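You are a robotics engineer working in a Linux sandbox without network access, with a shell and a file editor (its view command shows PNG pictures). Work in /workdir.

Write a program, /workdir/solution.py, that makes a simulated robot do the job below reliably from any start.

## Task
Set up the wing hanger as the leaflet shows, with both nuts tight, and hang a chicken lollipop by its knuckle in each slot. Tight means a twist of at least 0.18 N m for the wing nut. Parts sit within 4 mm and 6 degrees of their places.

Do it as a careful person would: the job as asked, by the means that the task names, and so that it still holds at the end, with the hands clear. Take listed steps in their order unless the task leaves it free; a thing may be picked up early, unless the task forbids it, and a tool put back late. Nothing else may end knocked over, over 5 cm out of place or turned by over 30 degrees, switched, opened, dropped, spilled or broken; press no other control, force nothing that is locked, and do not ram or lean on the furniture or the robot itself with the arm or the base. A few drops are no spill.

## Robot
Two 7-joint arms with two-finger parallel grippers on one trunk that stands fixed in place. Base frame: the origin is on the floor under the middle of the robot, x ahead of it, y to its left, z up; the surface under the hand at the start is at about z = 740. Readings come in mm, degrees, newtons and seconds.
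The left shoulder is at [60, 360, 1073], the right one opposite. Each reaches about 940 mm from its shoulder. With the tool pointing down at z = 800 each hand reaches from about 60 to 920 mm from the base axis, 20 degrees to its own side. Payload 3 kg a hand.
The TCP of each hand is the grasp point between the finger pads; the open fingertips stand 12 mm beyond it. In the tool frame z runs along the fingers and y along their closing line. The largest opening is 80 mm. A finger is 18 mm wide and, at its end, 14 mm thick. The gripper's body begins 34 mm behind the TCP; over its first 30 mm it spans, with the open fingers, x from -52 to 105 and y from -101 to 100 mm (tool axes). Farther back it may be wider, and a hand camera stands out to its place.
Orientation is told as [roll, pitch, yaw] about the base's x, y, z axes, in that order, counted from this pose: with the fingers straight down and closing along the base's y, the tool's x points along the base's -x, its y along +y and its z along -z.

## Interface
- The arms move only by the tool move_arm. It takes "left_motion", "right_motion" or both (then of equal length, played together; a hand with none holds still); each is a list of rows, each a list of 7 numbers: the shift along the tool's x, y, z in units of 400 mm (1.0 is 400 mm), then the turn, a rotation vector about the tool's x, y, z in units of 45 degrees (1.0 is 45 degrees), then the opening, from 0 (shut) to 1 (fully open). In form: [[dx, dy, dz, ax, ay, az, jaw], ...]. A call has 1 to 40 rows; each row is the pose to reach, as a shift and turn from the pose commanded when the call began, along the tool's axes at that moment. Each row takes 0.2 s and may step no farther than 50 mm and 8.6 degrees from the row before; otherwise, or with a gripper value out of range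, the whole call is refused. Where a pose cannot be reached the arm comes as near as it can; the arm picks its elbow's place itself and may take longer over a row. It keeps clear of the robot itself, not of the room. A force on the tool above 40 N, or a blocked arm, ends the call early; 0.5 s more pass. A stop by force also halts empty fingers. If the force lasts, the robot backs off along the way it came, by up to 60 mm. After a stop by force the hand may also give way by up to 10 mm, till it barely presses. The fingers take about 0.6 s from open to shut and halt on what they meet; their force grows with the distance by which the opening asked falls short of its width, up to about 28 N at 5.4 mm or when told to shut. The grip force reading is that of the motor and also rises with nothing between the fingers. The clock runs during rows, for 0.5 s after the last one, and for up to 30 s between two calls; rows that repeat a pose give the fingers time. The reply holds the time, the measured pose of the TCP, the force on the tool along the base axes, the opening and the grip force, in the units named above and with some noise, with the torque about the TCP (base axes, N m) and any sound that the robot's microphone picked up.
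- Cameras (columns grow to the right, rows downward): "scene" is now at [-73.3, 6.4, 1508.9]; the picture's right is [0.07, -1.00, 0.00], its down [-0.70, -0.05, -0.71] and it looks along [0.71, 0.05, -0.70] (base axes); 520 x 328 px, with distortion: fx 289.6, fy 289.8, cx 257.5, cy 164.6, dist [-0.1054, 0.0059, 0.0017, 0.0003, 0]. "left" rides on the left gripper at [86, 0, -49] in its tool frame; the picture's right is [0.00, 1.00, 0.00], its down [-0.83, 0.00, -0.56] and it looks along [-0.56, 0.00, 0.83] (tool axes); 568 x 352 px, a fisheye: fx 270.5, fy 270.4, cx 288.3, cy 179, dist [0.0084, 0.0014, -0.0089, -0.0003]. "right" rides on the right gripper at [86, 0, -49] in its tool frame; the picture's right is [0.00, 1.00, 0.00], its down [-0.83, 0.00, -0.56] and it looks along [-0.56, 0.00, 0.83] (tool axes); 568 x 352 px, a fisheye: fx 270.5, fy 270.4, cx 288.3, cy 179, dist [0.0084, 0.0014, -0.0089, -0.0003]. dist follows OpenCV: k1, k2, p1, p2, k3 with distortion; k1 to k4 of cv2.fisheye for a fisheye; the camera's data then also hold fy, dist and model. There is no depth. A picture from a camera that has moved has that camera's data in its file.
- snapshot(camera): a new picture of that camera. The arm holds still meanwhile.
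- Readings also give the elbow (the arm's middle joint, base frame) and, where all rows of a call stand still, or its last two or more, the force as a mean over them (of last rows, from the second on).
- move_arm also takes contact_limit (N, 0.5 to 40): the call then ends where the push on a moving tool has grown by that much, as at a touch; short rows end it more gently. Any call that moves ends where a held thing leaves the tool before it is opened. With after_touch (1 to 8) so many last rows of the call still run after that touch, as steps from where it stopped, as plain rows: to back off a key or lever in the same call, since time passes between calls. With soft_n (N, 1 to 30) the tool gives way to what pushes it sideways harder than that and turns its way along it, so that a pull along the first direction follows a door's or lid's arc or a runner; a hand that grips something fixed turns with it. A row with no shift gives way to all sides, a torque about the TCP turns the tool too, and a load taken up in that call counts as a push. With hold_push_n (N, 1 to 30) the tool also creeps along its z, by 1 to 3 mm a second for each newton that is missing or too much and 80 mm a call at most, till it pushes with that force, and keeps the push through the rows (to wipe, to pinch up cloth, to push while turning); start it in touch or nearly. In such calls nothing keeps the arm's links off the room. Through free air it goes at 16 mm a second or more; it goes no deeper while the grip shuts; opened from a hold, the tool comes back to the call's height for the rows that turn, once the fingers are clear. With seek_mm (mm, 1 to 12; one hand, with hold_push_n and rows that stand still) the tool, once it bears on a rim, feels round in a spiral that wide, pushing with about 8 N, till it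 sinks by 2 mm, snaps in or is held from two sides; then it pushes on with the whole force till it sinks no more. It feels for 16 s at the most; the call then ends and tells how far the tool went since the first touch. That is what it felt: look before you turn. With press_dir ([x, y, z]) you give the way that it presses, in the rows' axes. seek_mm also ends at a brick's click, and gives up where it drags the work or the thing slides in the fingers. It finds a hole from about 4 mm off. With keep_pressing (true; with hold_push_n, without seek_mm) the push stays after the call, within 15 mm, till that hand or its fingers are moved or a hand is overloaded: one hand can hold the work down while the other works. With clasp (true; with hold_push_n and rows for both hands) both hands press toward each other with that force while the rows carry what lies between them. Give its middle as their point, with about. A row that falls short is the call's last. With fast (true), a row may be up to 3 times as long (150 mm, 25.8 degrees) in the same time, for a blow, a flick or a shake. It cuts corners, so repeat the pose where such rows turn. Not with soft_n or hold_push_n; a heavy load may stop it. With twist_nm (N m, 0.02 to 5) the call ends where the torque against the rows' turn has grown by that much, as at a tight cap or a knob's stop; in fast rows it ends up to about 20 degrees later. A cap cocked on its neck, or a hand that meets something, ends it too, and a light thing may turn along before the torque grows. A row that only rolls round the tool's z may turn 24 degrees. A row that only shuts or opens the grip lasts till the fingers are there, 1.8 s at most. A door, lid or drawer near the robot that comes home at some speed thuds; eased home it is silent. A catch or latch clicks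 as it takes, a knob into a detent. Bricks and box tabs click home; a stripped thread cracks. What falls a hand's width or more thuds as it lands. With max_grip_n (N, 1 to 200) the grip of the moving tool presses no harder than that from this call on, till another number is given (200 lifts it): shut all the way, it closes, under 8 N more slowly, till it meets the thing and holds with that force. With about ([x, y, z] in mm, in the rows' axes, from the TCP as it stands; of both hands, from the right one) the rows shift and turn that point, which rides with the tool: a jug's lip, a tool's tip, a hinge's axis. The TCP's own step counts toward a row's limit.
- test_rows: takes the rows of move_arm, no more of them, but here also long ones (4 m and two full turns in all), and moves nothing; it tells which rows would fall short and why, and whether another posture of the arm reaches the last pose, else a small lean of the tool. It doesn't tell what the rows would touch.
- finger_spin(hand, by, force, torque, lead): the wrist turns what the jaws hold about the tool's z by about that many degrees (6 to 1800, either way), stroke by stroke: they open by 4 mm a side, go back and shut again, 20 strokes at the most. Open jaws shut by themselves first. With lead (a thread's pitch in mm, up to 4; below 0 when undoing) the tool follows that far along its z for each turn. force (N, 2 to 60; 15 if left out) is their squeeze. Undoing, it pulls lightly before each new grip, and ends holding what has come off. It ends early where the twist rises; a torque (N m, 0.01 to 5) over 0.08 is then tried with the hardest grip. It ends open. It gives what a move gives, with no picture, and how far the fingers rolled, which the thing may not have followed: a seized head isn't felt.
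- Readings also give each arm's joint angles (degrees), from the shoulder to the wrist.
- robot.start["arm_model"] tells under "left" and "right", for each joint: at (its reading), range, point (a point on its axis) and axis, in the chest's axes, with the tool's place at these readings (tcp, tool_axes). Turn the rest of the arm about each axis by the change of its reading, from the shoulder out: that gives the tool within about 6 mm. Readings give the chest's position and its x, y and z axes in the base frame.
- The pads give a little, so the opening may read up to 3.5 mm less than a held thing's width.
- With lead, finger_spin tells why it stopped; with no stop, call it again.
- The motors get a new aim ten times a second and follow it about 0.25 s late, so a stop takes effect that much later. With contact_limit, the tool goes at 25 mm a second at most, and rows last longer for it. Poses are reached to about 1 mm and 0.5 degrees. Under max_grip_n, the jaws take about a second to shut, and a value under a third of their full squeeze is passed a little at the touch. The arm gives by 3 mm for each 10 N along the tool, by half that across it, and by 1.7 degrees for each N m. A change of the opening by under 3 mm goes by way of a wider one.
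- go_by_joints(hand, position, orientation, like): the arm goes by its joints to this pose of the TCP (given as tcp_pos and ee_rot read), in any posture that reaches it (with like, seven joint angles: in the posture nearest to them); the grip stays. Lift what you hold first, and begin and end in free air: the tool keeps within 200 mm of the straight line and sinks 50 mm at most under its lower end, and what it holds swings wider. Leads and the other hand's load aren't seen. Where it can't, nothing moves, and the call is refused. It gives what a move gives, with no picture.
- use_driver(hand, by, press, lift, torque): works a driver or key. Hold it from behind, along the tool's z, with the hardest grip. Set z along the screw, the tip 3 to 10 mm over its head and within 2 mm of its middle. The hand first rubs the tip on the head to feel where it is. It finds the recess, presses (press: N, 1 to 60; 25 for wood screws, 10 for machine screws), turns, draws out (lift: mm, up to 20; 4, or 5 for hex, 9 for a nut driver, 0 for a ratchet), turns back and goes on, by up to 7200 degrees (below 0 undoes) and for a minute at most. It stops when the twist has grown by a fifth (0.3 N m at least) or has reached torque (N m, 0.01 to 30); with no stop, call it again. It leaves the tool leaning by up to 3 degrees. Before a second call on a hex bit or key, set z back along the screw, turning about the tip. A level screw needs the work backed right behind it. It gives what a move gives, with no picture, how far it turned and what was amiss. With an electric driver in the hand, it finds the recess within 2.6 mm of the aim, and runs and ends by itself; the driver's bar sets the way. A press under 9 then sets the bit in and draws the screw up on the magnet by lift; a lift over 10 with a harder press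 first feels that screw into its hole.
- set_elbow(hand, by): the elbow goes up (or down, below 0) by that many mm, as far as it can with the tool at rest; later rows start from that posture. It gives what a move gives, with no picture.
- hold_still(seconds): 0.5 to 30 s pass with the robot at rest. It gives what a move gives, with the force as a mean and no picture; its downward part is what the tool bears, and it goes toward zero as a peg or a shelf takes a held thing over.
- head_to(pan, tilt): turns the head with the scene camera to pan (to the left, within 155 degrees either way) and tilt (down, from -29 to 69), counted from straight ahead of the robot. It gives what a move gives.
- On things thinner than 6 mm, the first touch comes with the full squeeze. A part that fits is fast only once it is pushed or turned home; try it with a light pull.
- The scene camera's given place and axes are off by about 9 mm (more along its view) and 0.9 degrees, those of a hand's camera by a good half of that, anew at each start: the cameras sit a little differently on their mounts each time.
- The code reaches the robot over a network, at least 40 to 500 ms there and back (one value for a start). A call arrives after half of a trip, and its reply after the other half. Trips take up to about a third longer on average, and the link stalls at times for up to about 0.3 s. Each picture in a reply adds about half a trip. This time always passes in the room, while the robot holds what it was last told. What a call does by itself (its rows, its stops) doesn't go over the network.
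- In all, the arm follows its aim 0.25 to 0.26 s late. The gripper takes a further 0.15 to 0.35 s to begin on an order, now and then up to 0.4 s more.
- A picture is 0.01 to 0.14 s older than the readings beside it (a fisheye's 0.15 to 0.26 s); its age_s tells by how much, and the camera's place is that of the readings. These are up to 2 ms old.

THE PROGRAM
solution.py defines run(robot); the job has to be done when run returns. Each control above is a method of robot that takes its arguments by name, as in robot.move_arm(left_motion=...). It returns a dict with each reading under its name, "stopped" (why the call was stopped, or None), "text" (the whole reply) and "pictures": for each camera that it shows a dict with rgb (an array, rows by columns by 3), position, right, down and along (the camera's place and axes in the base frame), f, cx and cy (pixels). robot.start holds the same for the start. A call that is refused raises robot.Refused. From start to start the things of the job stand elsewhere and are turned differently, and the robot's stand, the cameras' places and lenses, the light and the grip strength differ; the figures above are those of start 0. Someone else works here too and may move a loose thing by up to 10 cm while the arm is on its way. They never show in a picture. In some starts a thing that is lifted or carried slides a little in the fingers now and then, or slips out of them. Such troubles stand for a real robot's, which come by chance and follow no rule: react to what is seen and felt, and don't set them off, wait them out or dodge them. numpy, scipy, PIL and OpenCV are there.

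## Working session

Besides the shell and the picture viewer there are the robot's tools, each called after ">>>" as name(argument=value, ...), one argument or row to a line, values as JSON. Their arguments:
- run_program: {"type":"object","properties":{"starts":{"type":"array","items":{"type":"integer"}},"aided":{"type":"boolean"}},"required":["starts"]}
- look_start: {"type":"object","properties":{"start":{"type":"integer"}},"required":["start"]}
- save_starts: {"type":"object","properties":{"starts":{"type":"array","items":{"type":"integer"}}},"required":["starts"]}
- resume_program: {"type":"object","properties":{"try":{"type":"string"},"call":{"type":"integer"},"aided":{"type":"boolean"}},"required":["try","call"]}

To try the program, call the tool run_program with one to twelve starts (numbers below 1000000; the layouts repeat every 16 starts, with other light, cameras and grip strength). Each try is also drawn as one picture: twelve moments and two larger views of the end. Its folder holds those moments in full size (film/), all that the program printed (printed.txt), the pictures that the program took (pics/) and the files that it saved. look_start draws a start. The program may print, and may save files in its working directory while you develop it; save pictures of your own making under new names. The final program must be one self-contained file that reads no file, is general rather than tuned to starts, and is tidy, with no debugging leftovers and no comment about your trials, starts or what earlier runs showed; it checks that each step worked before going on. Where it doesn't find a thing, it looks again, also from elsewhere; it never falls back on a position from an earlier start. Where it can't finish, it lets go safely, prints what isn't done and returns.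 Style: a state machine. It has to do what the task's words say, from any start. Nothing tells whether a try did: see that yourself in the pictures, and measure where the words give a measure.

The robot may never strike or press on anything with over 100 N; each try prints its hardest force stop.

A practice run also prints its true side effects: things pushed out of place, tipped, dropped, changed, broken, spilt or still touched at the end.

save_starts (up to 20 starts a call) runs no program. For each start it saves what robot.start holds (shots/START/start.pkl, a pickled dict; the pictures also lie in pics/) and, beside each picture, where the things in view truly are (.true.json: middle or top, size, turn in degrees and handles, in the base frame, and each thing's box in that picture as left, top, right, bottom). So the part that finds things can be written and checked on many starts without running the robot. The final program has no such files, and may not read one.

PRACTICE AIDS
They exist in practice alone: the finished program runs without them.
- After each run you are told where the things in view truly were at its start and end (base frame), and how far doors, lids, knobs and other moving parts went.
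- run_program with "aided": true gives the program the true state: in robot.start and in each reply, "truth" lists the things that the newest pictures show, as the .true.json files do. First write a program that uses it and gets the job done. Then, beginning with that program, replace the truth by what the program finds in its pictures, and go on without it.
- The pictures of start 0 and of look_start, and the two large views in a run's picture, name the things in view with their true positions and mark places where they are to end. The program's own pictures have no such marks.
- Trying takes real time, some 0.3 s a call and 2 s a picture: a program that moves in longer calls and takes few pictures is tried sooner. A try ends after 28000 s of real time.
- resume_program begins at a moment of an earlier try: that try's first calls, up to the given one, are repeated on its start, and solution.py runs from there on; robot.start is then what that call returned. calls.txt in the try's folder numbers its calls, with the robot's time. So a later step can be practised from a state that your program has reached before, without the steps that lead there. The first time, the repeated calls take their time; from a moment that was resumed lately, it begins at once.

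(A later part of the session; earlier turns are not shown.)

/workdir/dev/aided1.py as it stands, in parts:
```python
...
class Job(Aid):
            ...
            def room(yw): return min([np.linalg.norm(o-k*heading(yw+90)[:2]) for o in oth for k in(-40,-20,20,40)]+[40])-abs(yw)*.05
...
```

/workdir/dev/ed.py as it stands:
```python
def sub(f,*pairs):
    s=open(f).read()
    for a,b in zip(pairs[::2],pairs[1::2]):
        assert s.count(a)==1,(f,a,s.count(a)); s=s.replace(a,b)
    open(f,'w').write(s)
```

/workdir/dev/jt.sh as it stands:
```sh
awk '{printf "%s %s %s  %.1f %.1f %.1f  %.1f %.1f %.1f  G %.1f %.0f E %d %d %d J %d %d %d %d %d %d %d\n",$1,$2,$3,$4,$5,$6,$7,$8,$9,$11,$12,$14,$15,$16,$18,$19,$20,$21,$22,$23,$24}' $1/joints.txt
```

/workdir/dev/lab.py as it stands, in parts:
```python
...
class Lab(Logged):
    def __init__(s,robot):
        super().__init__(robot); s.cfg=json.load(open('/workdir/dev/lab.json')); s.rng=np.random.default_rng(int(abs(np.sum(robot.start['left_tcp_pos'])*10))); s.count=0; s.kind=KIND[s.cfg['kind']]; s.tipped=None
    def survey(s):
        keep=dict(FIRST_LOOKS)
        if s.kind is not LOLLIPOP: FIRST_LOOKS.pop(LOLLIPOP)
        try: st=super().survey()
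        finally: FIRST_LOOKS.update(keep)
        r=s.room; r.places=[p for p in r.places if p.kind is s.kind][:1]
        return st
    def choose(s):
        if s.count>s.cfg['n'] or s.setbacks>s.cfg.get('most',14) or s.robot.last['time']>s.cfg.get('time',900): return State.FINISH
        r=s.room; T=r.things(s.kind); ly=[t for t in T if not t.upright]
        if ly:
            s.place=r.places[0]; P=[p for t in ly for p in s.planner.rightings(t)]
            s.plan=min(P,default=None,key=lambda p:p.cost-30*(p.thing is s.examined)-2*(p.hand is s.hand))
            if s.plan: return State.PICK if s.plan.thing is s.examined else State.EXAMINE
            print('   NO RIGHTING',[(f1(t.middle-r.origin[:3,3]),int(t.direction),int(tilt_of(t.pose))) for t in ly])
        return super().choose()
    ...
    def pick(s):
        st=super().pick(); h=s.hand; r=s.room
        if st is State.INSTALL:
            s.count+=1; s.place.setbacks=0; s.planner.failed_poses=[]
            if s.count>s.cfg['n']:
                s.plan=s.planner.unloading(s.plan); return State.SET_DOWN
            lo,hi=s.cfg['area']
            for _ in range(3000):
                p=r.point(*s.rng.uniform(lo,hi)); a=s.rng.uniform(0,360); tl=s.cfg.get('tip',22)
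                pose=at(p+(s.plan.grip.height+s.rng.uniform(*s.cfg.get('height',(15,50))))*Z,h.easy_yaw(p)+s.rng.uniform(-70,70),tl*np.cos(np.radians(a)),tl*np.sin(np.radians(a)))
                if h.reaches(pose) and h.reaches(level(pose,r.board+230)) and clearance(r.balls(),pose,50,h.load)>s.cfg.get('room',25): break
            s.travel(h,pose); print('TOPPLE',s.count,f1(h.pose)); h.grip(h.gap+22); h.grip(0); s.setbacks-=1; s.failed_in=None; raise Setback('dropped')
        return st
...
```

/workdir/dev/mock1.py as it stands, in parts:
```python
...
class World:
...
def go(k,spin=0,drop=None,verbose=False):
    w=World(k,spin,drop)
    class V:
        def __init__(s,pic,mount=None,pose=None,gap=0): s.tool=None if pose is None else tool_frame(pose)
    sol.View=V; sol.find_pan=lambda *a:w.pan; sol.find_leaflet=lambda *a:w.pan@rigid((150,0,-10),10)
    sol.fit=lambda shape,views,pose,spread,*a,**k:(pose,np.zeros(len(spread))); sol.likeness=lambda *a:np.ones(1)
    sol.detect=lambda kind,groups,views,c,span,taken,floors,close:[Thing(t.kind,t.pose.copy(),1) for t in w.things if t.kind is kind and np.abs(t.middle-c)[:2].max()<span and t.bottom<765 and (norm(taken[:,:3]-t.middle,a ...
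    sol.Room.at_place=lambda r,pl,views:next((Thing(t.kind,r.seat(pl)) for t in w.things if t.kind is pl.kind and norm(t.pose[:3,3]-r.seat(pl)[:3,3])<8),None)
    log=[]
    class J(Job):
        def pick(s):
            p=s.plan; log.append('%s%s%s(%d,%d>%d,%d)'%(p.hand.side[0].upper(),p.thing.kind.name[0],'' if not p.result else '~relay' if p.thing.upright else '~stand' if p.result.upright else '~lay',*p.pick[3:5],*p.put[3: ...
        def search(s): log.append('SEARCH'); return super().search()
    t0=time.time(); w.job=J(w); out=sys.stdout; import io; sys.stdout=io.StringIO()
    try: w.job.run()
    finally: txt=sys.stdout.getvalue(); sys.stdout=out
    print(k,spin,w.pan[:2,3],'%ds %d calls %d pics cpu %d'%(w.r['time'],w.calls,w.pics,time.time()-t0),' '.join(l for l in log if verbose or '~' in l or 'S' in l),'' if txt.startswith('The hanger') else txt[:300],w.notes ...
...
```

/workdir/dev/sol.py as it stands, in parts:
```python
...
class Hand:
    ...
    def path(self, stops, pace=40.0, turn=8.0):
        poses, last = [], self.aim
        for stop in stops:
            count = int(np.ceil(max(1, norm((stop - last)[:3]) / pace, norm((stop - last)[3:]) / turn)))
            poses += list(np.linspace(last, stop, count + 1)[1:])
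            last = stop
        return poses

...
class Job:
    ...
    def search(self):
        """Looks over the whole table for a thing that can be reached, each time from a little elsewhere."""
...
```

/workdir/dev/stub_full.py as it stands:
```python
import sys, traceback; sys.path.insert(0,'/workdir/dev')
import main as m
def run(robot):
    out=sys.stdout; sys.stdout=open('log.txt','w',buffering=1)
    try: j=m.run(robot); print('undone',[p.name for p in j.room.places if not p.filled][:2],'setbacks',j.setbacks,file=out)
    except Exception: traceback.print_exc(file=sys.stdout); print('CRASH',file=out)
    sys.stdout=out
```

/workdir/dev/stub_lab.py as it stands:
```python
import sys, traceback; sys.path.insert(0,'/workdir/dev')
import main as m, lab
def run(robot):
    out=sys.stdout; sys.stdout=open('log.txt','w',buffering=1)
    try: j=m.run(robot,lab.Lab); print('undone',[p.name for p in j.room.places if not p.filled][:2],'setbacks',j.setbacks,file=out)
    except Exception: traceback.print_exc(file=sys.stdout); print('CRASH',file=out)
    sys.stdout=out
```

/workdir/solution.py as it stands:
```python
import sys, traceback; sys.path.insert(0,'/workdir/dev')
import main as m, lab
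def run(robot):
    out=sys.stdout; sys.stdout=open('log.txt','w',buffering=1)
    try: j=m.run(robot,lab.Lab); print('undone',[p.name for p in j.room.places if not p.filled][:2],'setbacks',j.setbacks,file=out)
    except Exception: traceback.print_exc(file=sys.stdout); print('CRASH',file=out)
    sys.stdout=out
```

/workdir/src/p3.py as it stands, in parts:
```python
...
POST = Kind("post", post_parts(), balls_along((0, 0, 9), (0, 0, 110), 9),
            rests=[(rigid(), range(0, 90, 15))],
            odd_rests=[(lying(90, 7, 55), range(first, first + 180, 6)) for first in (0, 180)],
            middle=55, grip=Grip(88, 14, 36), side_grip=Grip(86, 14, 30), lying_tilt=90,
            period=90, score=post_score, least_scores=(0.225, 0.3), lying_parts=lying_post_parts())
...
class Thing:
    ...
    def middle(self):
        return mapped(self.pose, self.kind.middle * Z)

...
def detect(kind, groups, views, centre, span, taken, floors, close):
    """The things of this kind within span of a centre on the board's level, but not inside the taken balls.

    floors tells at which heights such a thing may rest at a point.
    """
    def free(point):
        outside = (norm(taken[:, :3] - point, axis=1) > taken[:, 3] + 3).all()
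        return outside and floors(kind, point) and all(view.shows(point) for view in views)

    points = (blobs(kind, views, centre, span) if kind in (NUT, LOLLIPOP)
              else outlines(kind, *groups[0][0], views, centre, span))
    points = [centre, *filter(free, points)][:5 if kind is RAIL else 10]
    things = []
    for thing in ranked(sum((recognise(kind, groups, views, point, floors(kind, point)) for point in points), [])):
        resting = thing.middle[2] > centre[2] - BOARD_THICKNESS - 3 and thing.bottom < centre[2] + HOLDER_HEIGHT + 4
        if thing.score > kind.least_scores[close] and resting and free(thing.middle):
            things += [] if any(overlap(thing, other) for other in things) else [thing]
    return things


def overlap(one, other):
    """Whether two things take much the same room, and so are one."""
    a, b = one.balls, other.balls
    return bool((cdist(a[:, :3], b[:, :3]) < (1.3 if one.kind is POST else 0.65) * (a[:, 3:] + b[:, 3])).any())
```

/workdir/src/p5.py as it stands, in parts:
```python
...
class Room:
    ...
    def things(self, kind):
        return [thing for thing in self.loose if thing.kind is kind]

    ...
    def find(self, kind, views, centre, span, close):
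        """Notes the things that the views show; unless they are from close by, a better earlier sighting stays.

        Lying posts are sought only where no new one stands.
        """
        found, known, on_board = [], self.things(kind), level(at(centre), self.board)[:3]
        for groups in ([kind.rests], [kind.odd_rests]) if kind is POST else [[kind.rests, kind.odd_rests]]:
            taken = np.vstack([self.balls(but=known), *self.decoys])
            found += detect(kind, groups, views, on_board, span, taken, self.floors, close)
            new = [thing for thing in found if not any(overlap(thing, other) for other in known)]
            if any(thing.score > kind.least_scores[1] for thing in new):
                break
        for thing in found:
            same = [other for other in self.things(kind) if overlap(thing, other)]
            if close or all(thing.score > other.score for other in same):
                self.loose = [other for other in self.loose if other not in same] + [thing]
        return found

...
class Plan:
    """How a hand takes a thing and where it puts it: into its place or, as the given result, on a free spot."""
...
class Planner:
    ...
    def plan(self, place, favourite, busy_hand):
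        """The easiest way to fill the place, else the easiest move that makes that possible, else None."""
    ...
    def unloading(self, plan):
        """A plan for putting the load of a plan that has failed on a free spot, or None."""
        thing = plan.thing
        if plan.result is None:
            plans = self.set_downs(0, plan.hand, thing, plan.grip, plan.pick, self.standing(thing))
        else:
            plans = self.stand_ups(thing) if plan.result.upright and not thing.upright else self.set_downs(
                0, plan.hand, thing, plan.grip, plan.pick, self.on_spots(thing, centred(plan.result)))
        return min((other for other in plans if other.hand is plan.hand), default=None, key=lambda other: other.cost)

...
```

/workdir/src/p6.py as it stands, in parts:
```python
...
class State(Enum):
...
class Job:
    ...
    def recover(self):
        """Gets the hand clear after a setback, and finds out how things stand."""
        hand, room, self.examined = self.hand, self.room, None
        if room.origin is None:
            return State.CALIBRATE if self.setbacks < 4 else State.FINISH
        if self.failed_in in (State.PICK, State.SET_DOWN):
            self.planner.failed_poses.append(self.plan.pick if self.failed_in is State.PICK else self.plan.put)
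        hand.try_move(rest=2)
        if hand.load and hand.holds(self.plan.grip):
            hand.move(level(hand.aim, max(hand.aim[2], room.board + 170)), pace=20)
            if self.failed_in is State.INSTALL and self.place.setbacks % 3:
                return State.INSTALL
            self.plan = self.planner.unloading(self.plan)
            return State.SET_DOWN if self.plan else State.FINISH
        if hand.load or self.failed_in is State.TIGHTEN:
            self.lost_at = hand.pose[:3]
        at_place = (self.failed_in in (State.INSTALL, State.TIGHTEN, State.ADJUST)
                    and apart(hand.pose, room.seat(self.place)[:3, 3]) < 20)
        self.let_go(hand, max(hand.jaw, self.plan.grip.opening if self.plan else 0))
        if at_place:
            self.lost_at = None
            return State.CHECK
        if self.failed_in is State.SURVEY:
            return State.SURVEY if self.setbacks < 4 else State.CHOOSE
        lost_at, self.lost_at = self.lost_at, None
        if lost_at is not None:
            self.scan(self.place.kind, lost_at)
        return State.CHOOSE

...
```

```bash
cd /workdir; cat > /tmp/e.py <<'EOF'
import sys; sys.path.insert(0,'/workdir/dev')
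from ed import sub
sub('/workdir/src/p3.py','''def overlap(one, other):
    """Whether two things take much the same room, and so are one."""
    a, b = one.balls, other.balls
    return bool((cdist(a[:, :3], b[:, :3]) < (1.3 if one.kind is POST else 0.65) * (a[:, 3:] + b[:, 3])).any())''',
'''def overlap(one, other, views):
    """Whether two things take much the same room, or would but for their distance from the camera, and so are one."""
    a, b, ray = one.balls, other.balls, one.middle - views[0].eye
    reach = (1.3 if one.kind is POST else 0.65) * (a[:, 3:] + b[:, 3])
    slide = ray / ray[2] * (other.middle[2] - one.middle[2])
    return any((cdist(a[:, :3] + shift, b[:, :3]) < reach).any() for shift in (0, slide))''',
'any(overlap(thing, other) for other in things)','any(overlap(thing, other, views) for other in things)')
sub('/workdir/src/p5.py','any(overlap(thing, other) for other in known)','any(overlap(thing, other, views) for other in known)',
'if overlap(thing, other)]','if overlap(thing, other, views)]',
'''        """A plan for putting the load of a plan that has failed on a free spot, or None."""''',
'''        """A plan for putting the load of a plan that has failed on a free spot, or else back where it was."""''',
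'''        return min((other for other in plans if other.hand is plan.hand), default=None, key=lambda other: other.cost)''',
'''        back = Plan(0, plan.hand, thing, plan.grip, plan.pick, plan.pick, thing)
        return min((other for other in plans if other.hand is plan.hand), default=back, key=lambda other: other.cost)''')
sub('/workdir/src/p6.py','return State.SET_DOWN if self.plan else State.FINISH','return State.SET_DOWN')
sub('/workdir/dev/mock1.py','''    sol.View=V;''','''    V.eye=np.array([0,0,3000.]); sol.View=V;''')
sub('/workdir/dev/lab.py','''        r=s.room; r.places=[p for p in r.places if p.kind is s.kind][:1]
''','''        r=s.room; s.target=[p for p in r.places if p.kind is s.kind][0]; r.places=r.places[:s.cfg.get('first',0)]+[s.target]
''','''        r=s.room; T=r.things(s.kind)''','''        if not all(p.filled for p in s.room.places[:-1]): return super().choose()
        r=s.room; T=r.things(s.kind)''','s.place=r.places[0]; P=','s.place=s.target; P=','''        if st is State.INSTALL:''','''        if st is State.INSTALL and s.place is s.target:''',
'''        try: st=super().survey()''','''        s.room.tidy=lambda:None
        try: st=super().survey()''')
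EOF
python3 /tmp/e.py; python3 build.py; grep -n "class V" -A3 dev/mock1.py | cut -c1-200
echo '{"kind":"lollipop","first":3,"n":5,"most":9,"time":1250,"peek":false,"area":[[-200,-380],[60,-180]],"tip":26,"height":[15,45],"room":6}' > dev/lab.json; cp dev/stub_lab.py solution.py
```

```text
62:    class V:
63-        def __init__(s,pic,mount=None,pose=None,gap=0): s.tool=None if pose is None else tool_frame(pose)
64-    V.eye=np.array([0,0,3000.]); sol.View=V; sol.find_pan=lambda *a:w.pan; sol.find_leaflet=lambda *a:w.pan@rigid((150,0,-10),10)
65-    sol.fit=lambda shape,views,pose,spread,*a,**k:(pose,np.zeros(len(spread))); sol.likeness=lambda *a:np.ones(1)
```

>>> run_program(
  starts=[17,23],
  aided=true,
)

```text
start 17: the program ran to its end; ended at 868 s after 429 calls; force stops 0; side effects: none; picture: runs/033_start17/film.png
truly, at the start (base frame, mm): hanger post middle [535.0, 225.0, 808.0], turned -90.0 degrees; hanger post middle [605.0, 225.0, 808.0], turned -90.0 degrees; slotted rail middle [394.0, 15.0, 761.0], turned -97.0 degrees; chicken lollipop middle [465.0, -393.0, 782.0], turned -35.0 degrees; chicken lollipop middle [485.0, -317.0, 796.0], turned -55.0 degrees; chicken lollipop middle [554.0, -300.0, 796.0], turned -90.0 degrees; chicken lollipop middle [623.0, -319.0, 796.0], turned 67.0 degrees; chicken lollipop middle [438.0, -235.0, 796.0], turned -74.0 degrees; chicken lollipop middle [496.0, -210.0, 796.0], turned 170.0 degrees; chicken lollipop middle [548.0, -245.0, 796.0], turned -87.0 degrees; chicken lollipop middle [569.0, -171.0, 792.0], turned -2.0 degrees; wing nut middle [361.0, 237.0, 760.0], turned -61.0 degrees; wing nut middle [381.0, 292.0, 760.0], turned -83.0 degrees; steel dish middle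 [520.0, -265.0, 756.0], turned -90.0 degrees; drip pan middle [580.0, 10.0, 766.0], turned -90.0 degrees; brown drumette middle [670.0, -438.0, 758.0], turned -176.0 degrees
truly, at the end (base frame, mm): hanger post middle [580.0, -114.0, 812.0], turned -90.0 degrees; hanger post middle [580.0, 136.0, 812.0], turned -90.0 degrees; slotted rail middle [580.0, 11.0, 865.0], turned -90.0 degrees; chicken lollipop middle [465.0, -393.0, 782.0], turned -35.0 degrees; chicken lollipop middle [485.0, -317.0, 796.0], turned -55.0 degrees; chicken lollipop middle [456.0, -248.0, 768.0], turned -46.0 degrees; chicken lollipop middle [386.0, -142.0, 792.0], turned 154.0 degrees; chicken lollipop middle [437.0, -236.0, 796.0], turned 8.0 degrees; chicken lollipop middle [468.0, -266.0, 796.0], turned 98.0 degrees; chicken lollipop middle [412.0, 111.0, 792.0], turned 142.0 degrees; chicken lollipop middle [569.0, -171.0, 792.0], turned -2.0 degrees; wing nut middle [361.0, 237.0, 760.0], turned -61.0 degrees; wing nut middle [381.0, 292.0, 760.0], turned -83.0 degrees; steel dish middle [520.0, -265.0, 756.0], turned -90.0 degrees; yellow drumette middle [670.0, -499.0, 759.0], turned -2.0 degrees; brown drumette middle [670.0, -438.0, 758.0], turned -176.0 degrees
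undone ['the lollipop in far slot 1'] setbacks 1

start 23: the program ran to its end; ended at 849 s after 448 calls; force stops 0; side effects: rk chicken3 on the floor; picture: runs/033_start23/film.png
truly, at the start (base frame, mm): hanger post middle [685.0, 225.0, 808.0], turned -90.0 degrees; hanger post middle [755.0, 225.0, 808.0], turned -90.0 degrees; slotted rail middle [580.0, 50.0, 761.0], turned -90.0 degrees; chicken lollipop middle [550.0, -304.0, 796.0], turned 95.0 degrees; chicken lollipop middle [636.0, -300.0, 796.0], turned -90.0 degrees; chicken lollipop middle [703.0, -300.0, 796.0], turned -90.0 degrees; chicken lollipop middle [760.0, -362.0, 792.0], turned -95.0 degrees; chicken lollipop middle [525.0, -171.0, 792.0], turned -44.0 degrees; chicken lollipop middle [636.0, -230.0, 796.0], turned -90.0 degrees; chicken lollipop middle [703.0, -230.0, 796.0], turned -90.0 degrees; chicken lollipop middle [758.0, -284.0, 796.0], turned -60.0 degrees; wing nut middle [615.0, 294.0, 760.0], turned -69.0 degrees; wing nut middle [545.0, 362.0, 760.0], turned 124.0 degrees; yellow prep board middle [670.0, 10.0, 755.0], turned -90.0 degrees; drip pan middle [730.0, 10.0, 766.0], turned -90.0 degrees; steel dish middle [670.0, -265.0, 756.0], turned -90.0 degrees
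truly, at the end (base frame, mm): hanger post middle [730.0, -115.0, 812.0], turned -90.0 degrees; hanger post middle [730.0, 135.0, 812.0], turned -90.0 degrees; slotted rail middle [730.0, 10.0, 865.0], turned -90.0 degrees; chicken lollipop middle [550.0, -304.0, 796.0], turned 95.0 degrees; chicken lollipop middle [595.0, -49.0, 792.0], turned 161.0 degrees; chicken lollipop middle [703.0, -300.0, 796.0], turned -90.0 degrees; chicken lollipop middle [79.0, -248.0, 14.0], turned 84.0 degrees; chicken lollipop middle [572.0, -274.0, 796.0], turned -93.0 degrees; chicken lollipop middle [669.0, -251.0, 768.0], turned -17.0 degrees; chicken lollipop middle [704.0, -230.0, 796.0], turned -90.0 degrees; chicken lollipop middle [758.0, -284.0, 796.0], turned -61.0 degrees; wing nut middle [615.0, 294.0, 760.0], turned -69.0 degrees; wing nut middle [545.0, 362.0, 760.0], turned 124.0 degrees; steel dish middle [670.0, -265.0, 756.0], turned -90.0 degrees
undone ['the lollipop in far slot 1'] setbacks 0
```

```bash
cd /workdir; for d in runs/033*; do echo "== $d"; grep -v TOUCH $d/log.txt | sed -n '/EXAMINE the lollipop/,$p' | cut -c1-230; done
```

```text
== runs/033_start17
433s [209] EXAMINE the lollipop in far slot 1 
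   score 1.07 err [1.1 -0.2 0.5]
450s [213] PICK  left  [497.1 -210.2 833.5 15.2 0.0 0.0] > [606.9 79.7 869.0 0.1 0.0 0.0] cost 9
TOPPLE 1 [468.2 -226.2 873.1 -61.7 -22.2 -13.9]
the lollipop in far slot 1: dropped
481s [232] RECOVER  
   true []
   seen []
500s [246] EXAMINE the lollipop in far slot 1 
   score 1.06 err [0.5 -0.0 0.5]
522s [251] PICK  right  [437.5 -234.0 833.5 -15.1 0.0 0.0] > [606.9 79.7 869.0 0.1 0.0 0.0] cost 8
TOPPLE 2 [435.9 -201.0 870.4 64.1 22.4 -13.2]
the lollipop in far slot 1: dropped
548s [265] RECOVER  
   true []
   seen []
557s [273] EXAMINE the lollipop in far slot 1 
   score 1.11 err [-0.1 0.3 0.5]
572s [277] PICK  right  [547.9 -244.7 833.5 60.0 0.0 0.0] > [606.9 79.7 869.0 0.1 0.0 0.0] cost 9
TOPPLE 3 [636.3 -218.0 863.3 81.6 14.7 -21.4]
the lollipop in far slot 1: dropped
606s [289] RECOVER  
   true [('[11.7 -278.7 18.0]', -83.0, 99)]
   seen [('[12.4 -278.8 18.2]', -178, 99, 1.15)]
   NO RIGHTING [('[36.1 -278.1 22.2]', -178, 99)]
616s [297] EXAMINE the lollipop in far slot 1 
   score 1.06 err [-0.3 0.6 0.8]
   NO RIGHTING [('[36.7 -277.5 22.0]', -178, 99)]
631s [301] PICK  right  [553.7 -299.4 833.8 0.0 0.0 0.0] > [606.9 79.7 869.0 0.1 0.0 0.0] cost 8
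TOPPLE 4 [522.7 -208.0 852.1 69.7 11.5 23.5]
the lollipop in far slot 1: dropped
662s [313] RECOVER  
   true [('[-124.3 -258.7 18.0]', -46.0, 99), ('[11.7 -278.7 18.0]', -83.0, 99)]
   seen [('[12.9 -278.5 17.0]', -178, 101, 1.0), ('[-124.8 -258.0 17.5]', -133, 98, 0.9)]
   NO RIGHTING [('[36.4 -277.9 21.8]', -178, 101), ('[-108.5 -240.7 20.9]', -133, 98)]
673s [322] EXAMINE the lollipop in far slot 1 
   score 0.95 err [-0.1 0.6 0.7]
   NO RIGHTING [('[-108.5 -240.7 20.9]', -133, 98), ('[35.6 -277.9 22.9]', -178, 99)]
691s [326] PICK  right  [622.9 -318.4 833.7 -0.1 0.0 0.0] > [606.9 79.7 869.0 0.1 0.0 0.0] cost 8
TOPPLE 5 [388.8 -176.8 868.2 85.9 -25.6 4.7]
the lollipop in far slot 1: dropped
723s [341] RECOVER  
   true [('[-124.3 -258.7 18.0]', -46.0, 99), ('[11.7 -278.7 18.0]', -83.0, 99)]
   seen [('[-124.8 -258.0 17.5]', -133, 98, 0.9), ('[11.9 -278.6 19.0]', -178, 99, 1.11)]
735s [351] EXAMINE the lollipop in far slot 1 
   score 1.02 err [1.3 0.2 0.6] tilt 98/99
747s [355] PICK  right lay [616.0 -267.0 776.2 1.9 0.0 20.0] > [439.1 110.6 771.9 0.1 -0.1 20.0] cost 42
763s [365] SET_DOWN  
779s [375] EXAMINE the lollipop in far slot 1 
   score 1.03 err [0.9 0.5 1.3] tilt 97/99
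785s [380] PICK  right stand [383.2 110.5 760.8 -0.0 -20.9 0.0] > [410.2 150.6 825.0 -90.0 77.0 0.0] cost 5
801s [388] SET_DOWN  
   NO RIGHTING [('[-108.5 -240.7 20.9]', -133, 98)]
821s [401] EXAMINE the lollipop in far slot 1 
   score 1.07 err [-0.8 0.0 1.3]
   NO RIGHTING [('[-108.5 -240.7 20.9]', -133, 98)]
832s [409] PICK  right  [408.2 156.0 830.3 -0.1 0.0 0.0] > [606.9 79.7 869.0 0.1 0.0 0.0] cost 8
847s [416] SET_DOWN  
855s [421] FINISH  
Not done: the lollipop in far slot 1
END 868s calls 429 pics 90 setbacks 1
== runs/033_start23
356s [189] EXAMINE the lollipop in far slot 1 
   score 1.01 err [-0.1 0.3 1.9]
372s [193] PICK  left  [524.9 -170.7 830.9 -15.0 -12.0 0.0] > [757.2 79.3 869.2 0.0 -12.0 0.0] cost 11
TOPPLE 1 [597.4 -255.9 867.1 -59.5 -14.0 -22.1]
the lollipop in far slot 1: dropped
398s [210] RECOVER  
   true []
   seen []
419s [225] EXAMINE the lollipop in far slot 1 
   score 1.03 err [-0.6 0.2 0.7]
451s [236] PICK  left  [636.4 -229.8 833.7 -29.9 -12.0 0.0] > [757.2 79.3 869.2 0.0 -12.0 0.0] cost 14
TOPPLE 2 [581.8 -201.4 850.3 -108.9 6.7 24.8]
the lollipop in far slot 1: dropped
478s [247] RECOVER  
   true [('[-63.3 -261.2 17.8]', -22.0, 99)]
   seen [('[-51.4 -263.9 3.9]', -102, 92, 0.92)]
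   NO RIGHTING [('[-46.2 -240.5 5.1]', -102, 92)]
494s [260] EXAMINE the lollipop in far slot 1 
   score 0.97 err [-0.1 1.1 1.6]
   NO RIGHTING [('[-46.2 -240.5 5.1]', -102, 92)]
510s [264] PICK  right  [759.9 -360.9 830.6 60.0 -24.0 0.0] > [757.2 79.3 869.2 15.0 -24.0 0.0] cost 17
TOPPLE 3 [646.3 -342.6 872.9 0.9 -1.8 -26.1]
the lollipop in far slot 1: dropped
547s [283] RECOVER  
   true [('[-96.3 -461.2 3.8]', -171.0, 99), ('[-63.3 -261.2 17.8]', -22.0, 99)]
   seen [('[-51.4 -263.9 3.9]', -102, 92, 0.92), ('[-95.1 -460.5 2.7]', -101, 96, 1.08)]
556s [291] EXAMINE the lollipop in far slot 1 
   score 1.00 err [0.8 2.1 0.8] tilt 96/99
576s [295] PICK  right lay [639.2 -426.4 761.4 79.1 0.0 0.0] > [589.0 -9.8 772.1 -0.0 -2.4 0.0] cost 21
596s [307] SET_DOWN  
611s [316] EXAMINE the lollipop in far slot 1 
   score 1.06 err [1.1 1.2 1.4] tilt 95/99
617s [321] PICK  right stand [532.3 -10.4 761.9 -4.1 -19.0 0.0] > [560.3 30.2 825.2 -90.0 77.0 0.0] cost 4
633s [330] SET_DOWN  
   NO RIGHTING [('[-46.2 -240.5 5.1]', -102, 92)]
653s [342] EXAMINE the lollipop in far slot 1 
   score 1.05 err [0.2 0.5 1.1]
   NO RIGHTING [('[-46.2 -240.5 5.1]', -102, 92)]
669s [353] PICK  left  [560.2 33.5 830.1 0.0 -12.0 0.0] > [757.2 79.3 869.2 0.0 -12.0 0.0] cost 10
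TOPPLE 4 [541.9 -219.7 851.9 -68.4 -4.3 -25.8]
   [370] 696s l [541.8, -219.7, 851.9] [-25.8, -4.3, -68.4] F [-0.8, -0.5, 0.5] T [0.0, 0.03, 0.01] gap 37.6 Ey 151.4 >> ['heard: thud']
   [371] 698s l [541.8, -219.7, 851.9] [-25.8, -4.3, -68.4] F [-1.1, -0.1, -0.2] T [-0.02, -0.02, -0.02] gap 0.1 Ey 151.4 >> ['heard: thud']
the lollipop in far slot 1: dropped
698s [371] RECOVER  
   true [('[-651.3 -258.2 -736.2]', 84.0, 99), ('[-63.3 -261.2 17.8]', -22.0, 99)]
   seen [('[-51.4 -263.9 3.9]', -102, 92, 0.92)]
   NO RIGHTING [('[-46.2 -240.5 5.1]', -102, 92)]
716s [383] EXAMINE the lollipop in far slot 1 
   score 1.03 err [0.3 0.8 2.0]
   NO RIGHTING [('[-46.2 -240.5 5.1]', -102, 92)]
727s [387] PICK  right  [637.3 -308.2 835.0 30.0 -24.0 0.0] > [757.2 79.3 869.2 15.0 -24.0 0.0] cost 20
TOPPLE 5 [644.0 -259.6 847.4 21.0 -21.9 -14.0]
the lollipop in far slot 1: dropped
761s [400] RECOVER  
   true [('[-651.3 -258.2 -736.2]', 84.0, 99), ('[-61.3 -261.2 17.8]', -17.0, 99)]
   seen [('[-51.4 -263.9 3.9]', -102, 92, 0.92)]
   NO RIGHTING [('[-46.2 -240.5 5.1]', -102, 92)]
773s [412] EXAMINE the lollipop in far slot 1 
   score 1.03 err [1.0 0.2 1.0]
   NO RIGHTING [('[-46.2 -240.5 5.1]', -102, 92)]
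791s [416] PICK  right  [643.0 -277.8 834.0 105.0 -24.0 -0.0] > [757.2 79.3 869.2 15.0 -24.0 0.0] cost 19
822s [430] SET_DOWN  
839s [441] FINISH  
Not done: the lollipop in far slot 1
END 849s calls 448 pics 83 setbacks 0
```

```bash
cd /workdir; cp dev/stub_full.py solution.py; cat > dev/sum.sh <<'EOF'
for d in "$@"; do echo "== $d"; grep -v TOUCH $d/log.txt | python3 -c "
import sys,re
L=sys.stdin.read().split('\n')
for i,l in enumerate(L):
    if re.search(r'^the |RECOVER|SEARCH|ADJUST|>>|REFUSED|lay |stand |relay |twist|END|Not done|Traceback|Error|SLID|^   (post|nut|rail|lollipop) |at \w+ NO',l): print(l[:215])
"; done
EOF
```

```text
(no output)
```

>>> run_program(
  starts=[78,66,79],
  aided=true,
)

```text
start 78: the program ran to its end; ended at 1270 s after 794 calls; force stops 1, the hardest at 40 N; side effects: none; picture: runs/034_start78/film.png
truly, at the start (base frame, mm): hanger post middle [635.0, 225.0, 808.0], turned -90.0 degrees; hanger post middle [705.0, 225.0, 808.0], turned -90.0 degrees; slotted rail middle [530.0, 50.0, 761.0], turned -90.0 degrees; chicken lollipop middle [503.0, -295.0, 796.0], turned 85.0 degrees; chicken lollipop middle [561.0, -367.0, 792.0], turned -112.0 degrees; chicken lollipop middle [667.0, -394.0, 782.0], turned -155.0 degrees; chicken lollipop middle [749.0, -358.0, 792.0], turned -34.0 degrees; chicken lollipop middle [512.0, -170.0, 792.0], turned -100.0 degrees; chicken lollipop middle [600.0, -272.0, 796.0], turned -178.0 degrees; chicken lollipop middle [654.0, -230.0, 796.0], turned -90.0 degrees; chicken lollipop middle [866.0, -235.0, 754.0], turned 93.0 degrees; wing nut middle [443.0, 223.0, 747.0], turned 89.0 degrees; wing nut middle [461.0, 373.0, 760.0], turned 110.0 degrees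; steel dish middle [620.0, -265.0, 756.0], turned -90.0 degrees; yellow prep board middle [620.0, 10.0, 755.0], turned -90.0 degrees; drip pan middle [680.0, 10.0, 766.0], turned -90.0 degrees
truly, at the end (base frame, mm): hanger post middle [680.0, -115.0, 812.0], turned -93.0 degrees; hanger post middle [680.0, 135.0, 812.0], turned -94.0 degrees; slotted rail middle [680.0, 11.0, 865.0], turned -90.0 degrees; chicken lollipop middle [707.0, -12.0, 832.0], turned 85.0 degrees; chicken lollipop middle [653.0, 81.0, 832.0], turned -111.0 degrees; chicken lollipop middle [654.0, -11.0, 832.0], turned -155.0 degrees; chicken lollipop middle [651.0, 34.0, 832.0], turned -34.0 degrees; chicken lollipop middle [706.0, 81.0, 832.0], turned -101.0 degrees; chicken lollipop middle [707.0, 35.0, 832.0], turned -163.0 degrees; chicken lollipop middle [706.0, -58.0, 832.0], turned -135.0 degrees; chicken lollipop middle [654.0, -58.0, 832.0], turned -11.0 degrees; wing nut middle [680.0, 135.0, 868.0], turned 134.0 degrees; wing nut middle [680.0, -115.0, 868.0], turned 119.0 degrees; steel dish middle [620.0, -265.0, 756.0], turned -90.0 degrees
undone [] setbacks 0

start 66: the program ran to its end; ended at 1446 s after 811 calls; force stops 0; side effects: none; picture: runs/034_start66/film.png
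truly, at the start (base frame, mm): hanger post middle [635.0, 175.0, 808.0], turned -90.0 degrees; hanger post middle [705.0, 175.0, 808.0], turned -90.0 degrees; slotted rail middle [522.0, -42.0, 761.0], turned 86.0 degrees; chicken lollipop middle [501.0, -444.0, 782.0], turned -100.0 degrees; chicken lollipop middle [605.0, -512.0, 754.0], turned -36.0 degrees; chicken lollipop middle [654.0, -350.0, 796.0], turned -90.0 degrees; chicken lollipop middle [902.0, -427.0, 754.0], turned -38.0 degrees; chicken lollipop middle [520.0, -280.0, 796.0], turned -90.0 degrees; chicken lollipop middle [587.0, -280.0, 796.0], turned -90.0 degrees; chicken lollipop middle [648.0, -222.0, 792.0], turned -172.0 degrees; chicken lollipop middle [706.0, -283.0, 796.0], turned 172.0 degrees; wing nut middle [514.0, 159.0, 760.0], turned -160.0 degrees; wing nut middle [461.0, 263.0, 760.0], turned 24.0 degrees; steel dish middle [620.0, -315.0, 756.0], turned -90.0 degrees; drip pan middle [680.0, -40.0, 766.0], turned -90.0 degrees; yellow prep board middle [620.0, -40.0, 755.0], turned -90.0 degrees
truly, at the end (base frame, mm): hanger post middle [680.0, -165.0, 812.0], turned -92.0 degrees; hanger post middle [680.0, 85.0, 812.0], turned -93.0 degrees; slotted rail middle [680.0, -39.0, 865.0], turned 90.0 degrees; chicken lollipop middle [653.0, 30.0, 832.0], turned -101.0 degrees; chicken lollipop middle [653.0, -63.0, 832.0], turned -123.0 degrees; chicken lollipop middle [706.0, 30.0, 832.0], turned -90.0 degrees; chicken lollipop middle [654.0, -108.0, 832.0], turned 156.0 degrees; chicken lollipop middle [707.0, -15.0, 832.0], turned -90.0 degrees; chicken lollipop middle [708.0, -62.0, 832.0], turned -90.0 degrees; chicken lollipop middle [652.0, -17.0, 832.0], turned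 159.0 degrees; chicken lollipop middle [706.0, -107.0, 832.0], turned 112.0 degrees; wing nut middle [680.0, -165.0, 868.0], turned -172.0 degrees; wing nut middle [680.0, 85.0, 868.0], turned -47.0 degrees; steel dish middle [620.0, -315.0, 756.0], turned -90.0 degrees
undone [] setbacks 0

start 79: the program ran to its end; ended at 1267 s after 786 calls; force stops 0; side effects: none; picture: runs/034_start79/film.png
truly, at the start (base frame, mm): hanger post middle [635.0, 325.0, 808.0], turned -90.0 degrees; hanger post middle [705.0, 325.0, 808.0], turned -90.0 degrees; slotted rail middle [534.0, 246.0, 761.0], turned -99.0 degrees; chicken lollipop middle [520.0, -200.0, 796.0], turned -90.0 degrees; chicken lollipop middle [587.0, -200.0, 796.0], turned -90.0 degrees; chicken lollipop middle [654.0, -200.0, 796.0], turned -90.0 degrees; chicken lollipop middle [872.0, -184.0, 754.0], turned -79.0 degrees; chicken lollipop middle [516.0, -110.0, 796.0], turned 95.0 degrees; chicken lollipop middle [618.0, -68.0, 792.0], turned 81.0 degrees; chicken lollipop middle [654.0, -130.0, 796.0], turned -90.0 degrees; chicken lollipop middle [721.0, -130.0, 796.0], turned -90.0 degrees; wing nut middle [488.0, 427.0, 760.0], turned 32.0 degrees; wing nut middle [544.0, 506.0, 747.0], turned 174.0 degrees; steel dish middle [620.0, -165.0, 756.0], turned -90.0 degrees; yellow prep board middle [620.0, 110.0, 755.0], turned -90.0 degrees; brown drumette middle [770.0, -338.0, 758.0], turned -176.0 degrees
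truly, at the end (base frame, mm): hanger post middle [680.0, -16.0, 812.0], turned -93.0 degrees; hanger post middle [679.0, 234.0, 812.0], turned -92.0 degrees; slotted rail middle [680.0, 110.0, 865.0], turned 91.0 degrees; chicken lollipop middle [707.0, 86.0, 832.0], turned -89.0 degrees; chicken lollipop middle [707.0, 132.0, 832.0], turned -89.0 degrees; chicken lollipop middle [652.0, 132.0, 832.0], turned -89.0 degrees; chicken lollipop middle [654.0, 41.0, 832.0], turned 141.0 degrees; chicken lollipop middle [706.0, 180.0, 832.0], turned 96.0 degrees; chicken lollipop middle [653.0, 178.0, 832.0], turned 52.0 degrees; chicken lollipop middle [708.0, 41.0, 832.0], turned -149.0 degrees; chicken lollipop middle [653.0, 87.0, 832.0], turned -14.0 degrees; wing nut middle [680.0, -16.0, 868.0], turned -52.0 degrees; wing nut middle [679.0, 234.0, 868.0], turned -25.0 degrees; steel dish middle [620.0, -165.0, 756.0], turned -90.0 degrees
undone [] setbacks 1
```

```bash
cd /workdir; bash dev/sum.sh runs/034*
```

```text
== runs/034_start66
   post [(-45, 214, 0.42), (24, 215, 0.31)]
   nut [(-219, 302, 0.53), (-165, 198, 0.47)]
   rail [(-157, -1, 0.71)]
   lollipop [(-24, -309, 1.09), (-31, -181, 1.04), (-93, -239, 1.03), (-160, -239, 0.99), (-178, -403, 0.93), (-65, -449, 0.93, 'L-107'), (206, -405, 0.96, 'L48'), (27, -242, 1.03)]
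   [278] 562s r [679.0, -165.2, 885.2] [-0.1, 0.0, 31.6] F [0.4, -0.3, -0.1] T [-0.02, 0.06, -0.06] gap 3.0 Ey -302.6 >> ['stopped in row 6 (right hand): the torque grew by the amount']
   twist 0.31
   [376] 740s l [680.0, 85.2, 883.7] [0.0, -0.4, -22.1] F [0.1, -0.5, -0.1] T [-0.01, 0.02, 0.06] gap 3.0 Ey 274.6 >> ['stopped in row 6 (left hand): the torque grew by the amount ']
   twist 0.32
1084s [601] PICK  right lay [614.1 -490.1 761.7 69.7 0.0 0.0] > [538.7 20.0 772.6 -0.0 1.8 0.0] cost 22
1133s [625] PICK  right stand [482.1 21.5 760.8 -1.5 -19.9 0.0] > [509.7 20.0 825.8 -90.0 77.0 0.0] cost 4
1227s [682] PICK  right lay [888.5 -444.0 760.7 34.0 -24.0 0.0] > [509.7 -8.8 772.6 75.1 -22.6 -0.4] cost 42
1287s [716] PICK  left lay [511.1 -8.3 772.3 -93.8 0.0 0.0] > [538.8 20.0 772.6 -0.0 3.0 -0.0] cost 18
1334s [743] PICK  left stand [482.1 11.5 760.2 2.0 -21.7 0.0] > [509.7 -100.0 825.8 90.0 77.0 0.0] cost 6
END 1446s calls 811 pics 128 setbacks 0
== runs/034_start78
   post [(-45, 214, 0.51), (24, 214, 0.44)]
   nut [(-219, 363, 0.53), (-235, 211, 0.49, 'L178')]
   rail [(-150, 39, 0.76)]
   lollipop [(-79, -282, 1.11), (-25, -239, 1.09), (-119, -376, 0.97), (-168, -179, 0.96), (-177, -304, 1.09), (-13, -404, 0.96), (68, -367, 0.97), (161, -246, 0.9, 'L1')]
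   [280] 519s l [680.6, -115.3, 883.9] [0.1, -0.2, -39.5] F [1.0, 1.8, -0.1] T [-0.05, -0.02, -0.08] gap 3.0 Ey 167.9 >> ['stopped in row 6 (left hand): the torque grew by the amount ']
   twist 0.33
550s [305] PICK  left stand [440.1 222.4 746.4 -2.3 -12.6 0.0] > [510.4 230.4 770.2 90.0 58.0 0.0] cost 19
   [315] 568s l [439.8, 221.1, 754.0] [0.0, -12.5, -2.3] F [-0.8, 0.6, -0.5] T [0.03, 0.01, 0.01] gap 48.1 Ey 241.0 >> ['stopped in row 2 (left hand): the force on the tool passed i']
   [390] 691s l [680.3, 136.3, 883.0] [0.1, -0.2, 60.7] F [-1.6, -2.4, 0.5] T [0.02, 0.01, -0.01] gap 3.4 Ey 256.5 >> ['stopped in row 3 (left hand): the torque grew by the amount ']
   twist 0.06
728s [421] ADJUST  
   [444] 774s l [680.0, 135.3, 883.3] [-0.2, 0.2, -14.1] F [-1.1, 0.5, 0.3] T [-0.04, 0.03, 0.01] gap 2.9 Ey 288.8 >> ['stopped in row 5 (left hand): the torque grew by the amount ']
   twist 0.32
   in hand: SLID [2.9 0.0 -2.7] ry 4.5 true [0.8 -0.3 0.0] tilt 1
1112s [691] PICK  right lay [842.7 -235.9 763.0 2.1 -12.0 0.0] > [510.6 -78.5 772.0 90.0 -12.5 0.0] cost 35
1161s [720] PICK  left stand [511.1 -23.2 758.5 -89.6 -23.0 0.0] > [510.5 -49.6 825.2 90.0 77.0 0.0] cost 15
END 1270s calls 794 pics 124 setbacks 0
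== runs/034_start79
   post [(-45, 215, 0.43), (24, 215, 0.37)]
   nut [(-192, 316, 0.54), (-135, 395, 0.39, 'L86')]
   rail [(-145, 136, 0.72)]
   lollipop [(-27, -239, 1.03), (-62, -177, 1.01), (-164, -220, 0.96), (-93, -308, 1.05), (-160, -308, 1.04), (-25, -308, 1.03), (166, -292, 0.94, 'L0'), (40, -239, 0.99)]
   [157] 303s l [681.9, 235.4, 843.1] [0.2, -0.3, 0.2] F [-0.7, -0.8, 0.1] T [0.01, 0.01, -0.01] gap 13.4 Ey 317.8 >> ['the left tool went since the first touch: [3.5, 1.1, -27.9]', 'stopped in row 2 (left hand): it
   in hand: SLID [-2.2 0.0 3.4] ry -0.4 true [-0.5 -0.0 4.1] tilt 0
   [284] 530s l [679.7, -14.5, 883.3] [-0.1, 0.1, -29.3] F [-0.4, 1.5, -0.3] T [-0.04, 0.0, -0.06] gap 3.1 Ey 232.2 >> ['stopped in row 6 (left hand): the torque grew by the amount ']
   twist 0.30
564s [312] PICK  left stand [544.9 509.0 746.9 -94.0 -13.7 0.0] > [509.7 328.9 770.3 90.0 58.0 0.0] cost 29
   [356] 634s l [678.2, 233.3, 887.9] [0.2, 0.3, -1.7] F [1.0, -0.2, 0.4] T [0.05, 0.0, 0.0] gap 3.4 Ey 310.9 >> ['the left tool went since the first touch: [0.4, 0.3, -5.3]', 'stopped in row 2 (left hand): it sank 
   [406] 735s l [678.7, 233.4, 883.7] [0.2, 0.3, -2.4] F [0.8, -1.6, 0.1] T [-0.01, 0.02, -0.07] gap 3.1 Ey 316.5 >> ['stopped in row 6 (left hand): the torque grew by the amount ']
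   twist 0.30
1074s [654] PICK  right lay [847.4 -183.5 762.1 43.1 -12.0 0.0] > [510.3 77.7 772.1 -45.1 -10.9 1.2] cost 41
1116s [679] PICK  right stand [525.0 19.3 756.3 102.8 -23.8 0.0] > [510.3 48.9 825.3 -90.0 77.0 0.0] cost 15
   [700] 1148s r [519.3, 32.1, 907.5] [0.1, 15.9, 27.1] F [-0.3, -0.3, 0.3] T [-0.03, -0.05, 0.0] gap 5.7 Ey -204.1 >> ['heard: thud']
   [701] 1149s r [517.5, 33.6, 906.6] [0.1, 20.3, 18.4] F [0.9, -0.3, -0.4] T [-0.05, 0.03, 0.0] gap 0.0 Ey -204.8 >> ['stopped in row 3 (right hand): the held thing left the tool;']
the lollipop in near slot 4: the right arm stopped: stopped in row 3 (right hand): the held thing left the tool; the commanded pose is now the measured one
1149s [701] RECOVER  
1175s [720] PICK  left stand [471.9 7.7 761.6 25.1 -19.5 0.0] > [510.3 48.9 825.3 90.0 77.0 0.0] cost 5
END 1266s calls 786 pics 127 setbacks 1
```

```bash
cd /workdir; grep -n "^550s" -A14 runs/034_start78/log.txt | cut -c1-330; bash dev/jt.sh runs/034_start78 | awk '$1>=305 && $1<=322'; cat runs/034_start78/printed.txt | head
```

```text
53:550s [305] PICK  left stand [440.1 222.4 746.4 -2.3 -12.6 0.0] > [510.4 230.4 770.2 90.0 58.0 0.0] cost 19
54-   [315] 568s l [439.8, 221.1, 754.0] [0.0, -12.5, -2.3] F [-0.8, 0.6, -0.5] T [0.03, 0.01, 0.01] gap 48.1 Ey 241.0 >> ['stopped in row 2 (left hand): the force on the tool passed i']
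55-572s [318] SET_DOWN  
56-   [326] 585s l [511.0, 231.7, 770.3] [-0.2, 57.9, 89.7] F [0.4, -0.2, -0.8] T [0.01, 0.03, -0.01] gap 30.2 Ey 384.8 >> ['stopped in row 11 (left hand): TOUCH; cmd now lies on the ro']
57-588s [329] EXAMINE the left wing nut 
58-   score 0.54 err [0.1 -0.2 0.3] dyaw 0.4
59-596s [336] PICK  left  [511.1 230.8 773.8 -17.6 0.0 0.0] > [680.3 136.4 881.7 -9.8 0.0 0.0] cost 6
60-614s [348] INSTALL  
61-   hanger 1 moved [1.0 -0.5] 0.1 rail err [1.3 -0.2]  pan err [1.3 0.8]
62-   in hand:  true [0.5 0.5 0.4] tilt 1
63-   [356] 623s l [680.4, 137.7, 894.2] [0.1, 0.2, -9.9] F [-0.5, -0.3, 0.9] T [0.0, -0.01, -0.01] gap 3.4 Ey 282.9 >> ['stopped in row 3 (left hand): TOUCH; cmd now lies on the row']
64-   [357] 625s l [680.2, 137.3, 887.6] [-0.1, -0.2, -10.0] F [0.8, -2.2, 0.3] T [-0.06, -0.04, 0.0] gap 3.4 Ey 286.9 >> ['stopped in row 5 (left hand): TOUCH; cmd now lies on the row']
65-625s [357] TIGHTEN  
66-   [390] 691s l [680.3, 136.3, 883.0] [0.1, -0.2, 60.7] F [-1.6, -2.4, 0.5] T [0.02, 0.01, -0.01] gap 3.4 Ey 256.5 >> ['stopped in row 3 (left hand): the torque grew by the amount ']
67-   twist 0.06
306 GBJ556.8 l  426.5 264.3 862.5  -0.2 0.0 0.1  G 80.1 0 E 127 347 1392 J 26 -2 -11 160 -1 22 15
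307 GBJ557.9 l  426.5 264.3 862.5  -0.2 0.0 0.1  G 80.1 0 E 127 347 1392 J 26 -2 -11 160 -1 22 15
308 GBJ559.0 l  426.5 264.3 862.4  -0.2 0.0 0.1  G 80.1 0 E 127 347 1392 J 26 -2 -11 160 -1 22 15
309 GBJ560.1 l  426.5 264.3 862.5  -0.2 0.0 0.1  G 80.1 0 E 127 347 1392 J 26 -2 -11 160 -1 22 15
310 pick l  441.8 222.7 804.9  -2.3 -12.6 -0.1  G 48.1 0 E 203 301 1358 J 34 14 -21 157 -44 -4 56
312 pick l  439.1 223.1 804.7  -2.3 -12.6 -0.1  G 48.1 0 E 206 296 1360 J 35 14 -23 157 -44 -4 56
313 pick l  440.3 222.2 803.4  -2.3 -12.6 -0.1  G 48.1 0 E 205 299 1358 J 35 14 -22 157 -44 -4 56
314 pick l  439.5 221.2 755.2  -2.3 -12.6 -0.1  G 48.1 0 E 239 244 1318 J 43 27 -29 154 -41 -14 58
315 pick l  439.8 221.1 754.0  -2.3 -12.5 0.0  G 48.1 0 E 240 241 1319 J 43 28 -29 154 -41 -14 58
316 pick l  439.9 222.0 755.0  -2.3 -12.6 -0.1  G 48.1 0 E 239 243 1317 J 43 27 -29 154 -41 -14 58
317 pick l  439.9 222.0 754.9  -2.3 -12.6 0.0  G 30.2 45 E 239 243 1317 J 43 27 -29 154 -41 -14 58
318 pick l  439.9 221.2 813.6  -2.3 -12.5 0.0  G 30.2 45 E 193 307 1368 J 32 12 -19 158 -42 -2 54
319 GBJ573.2 l  439.6 221.4 812.2  -2.3 -12.5 0.0  G 30.2 45 E 200 319 1363 J 23 12 -12 156 -55 0 64
320 GBJ574.2 l  440.1 221.2 812.6  -2.3 -12.6 -0.1  G 30.2 45 E 201 325 1363 J 18 12 -8 155 -59 0 67
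321 set_down l  468.7 223.5 812.4  34.7 15.8 -0.1  G 30.1 44 E 227 365 1352 J -15 17 28 143 6 32 42
322 GBJ577.2 l  468.0 224.5 811.4  34.6 15.7 0.0  G 30.2 44 E 224 339 1351 J 0 15 15 143 14 32 36
undone [] setbacks 0
```

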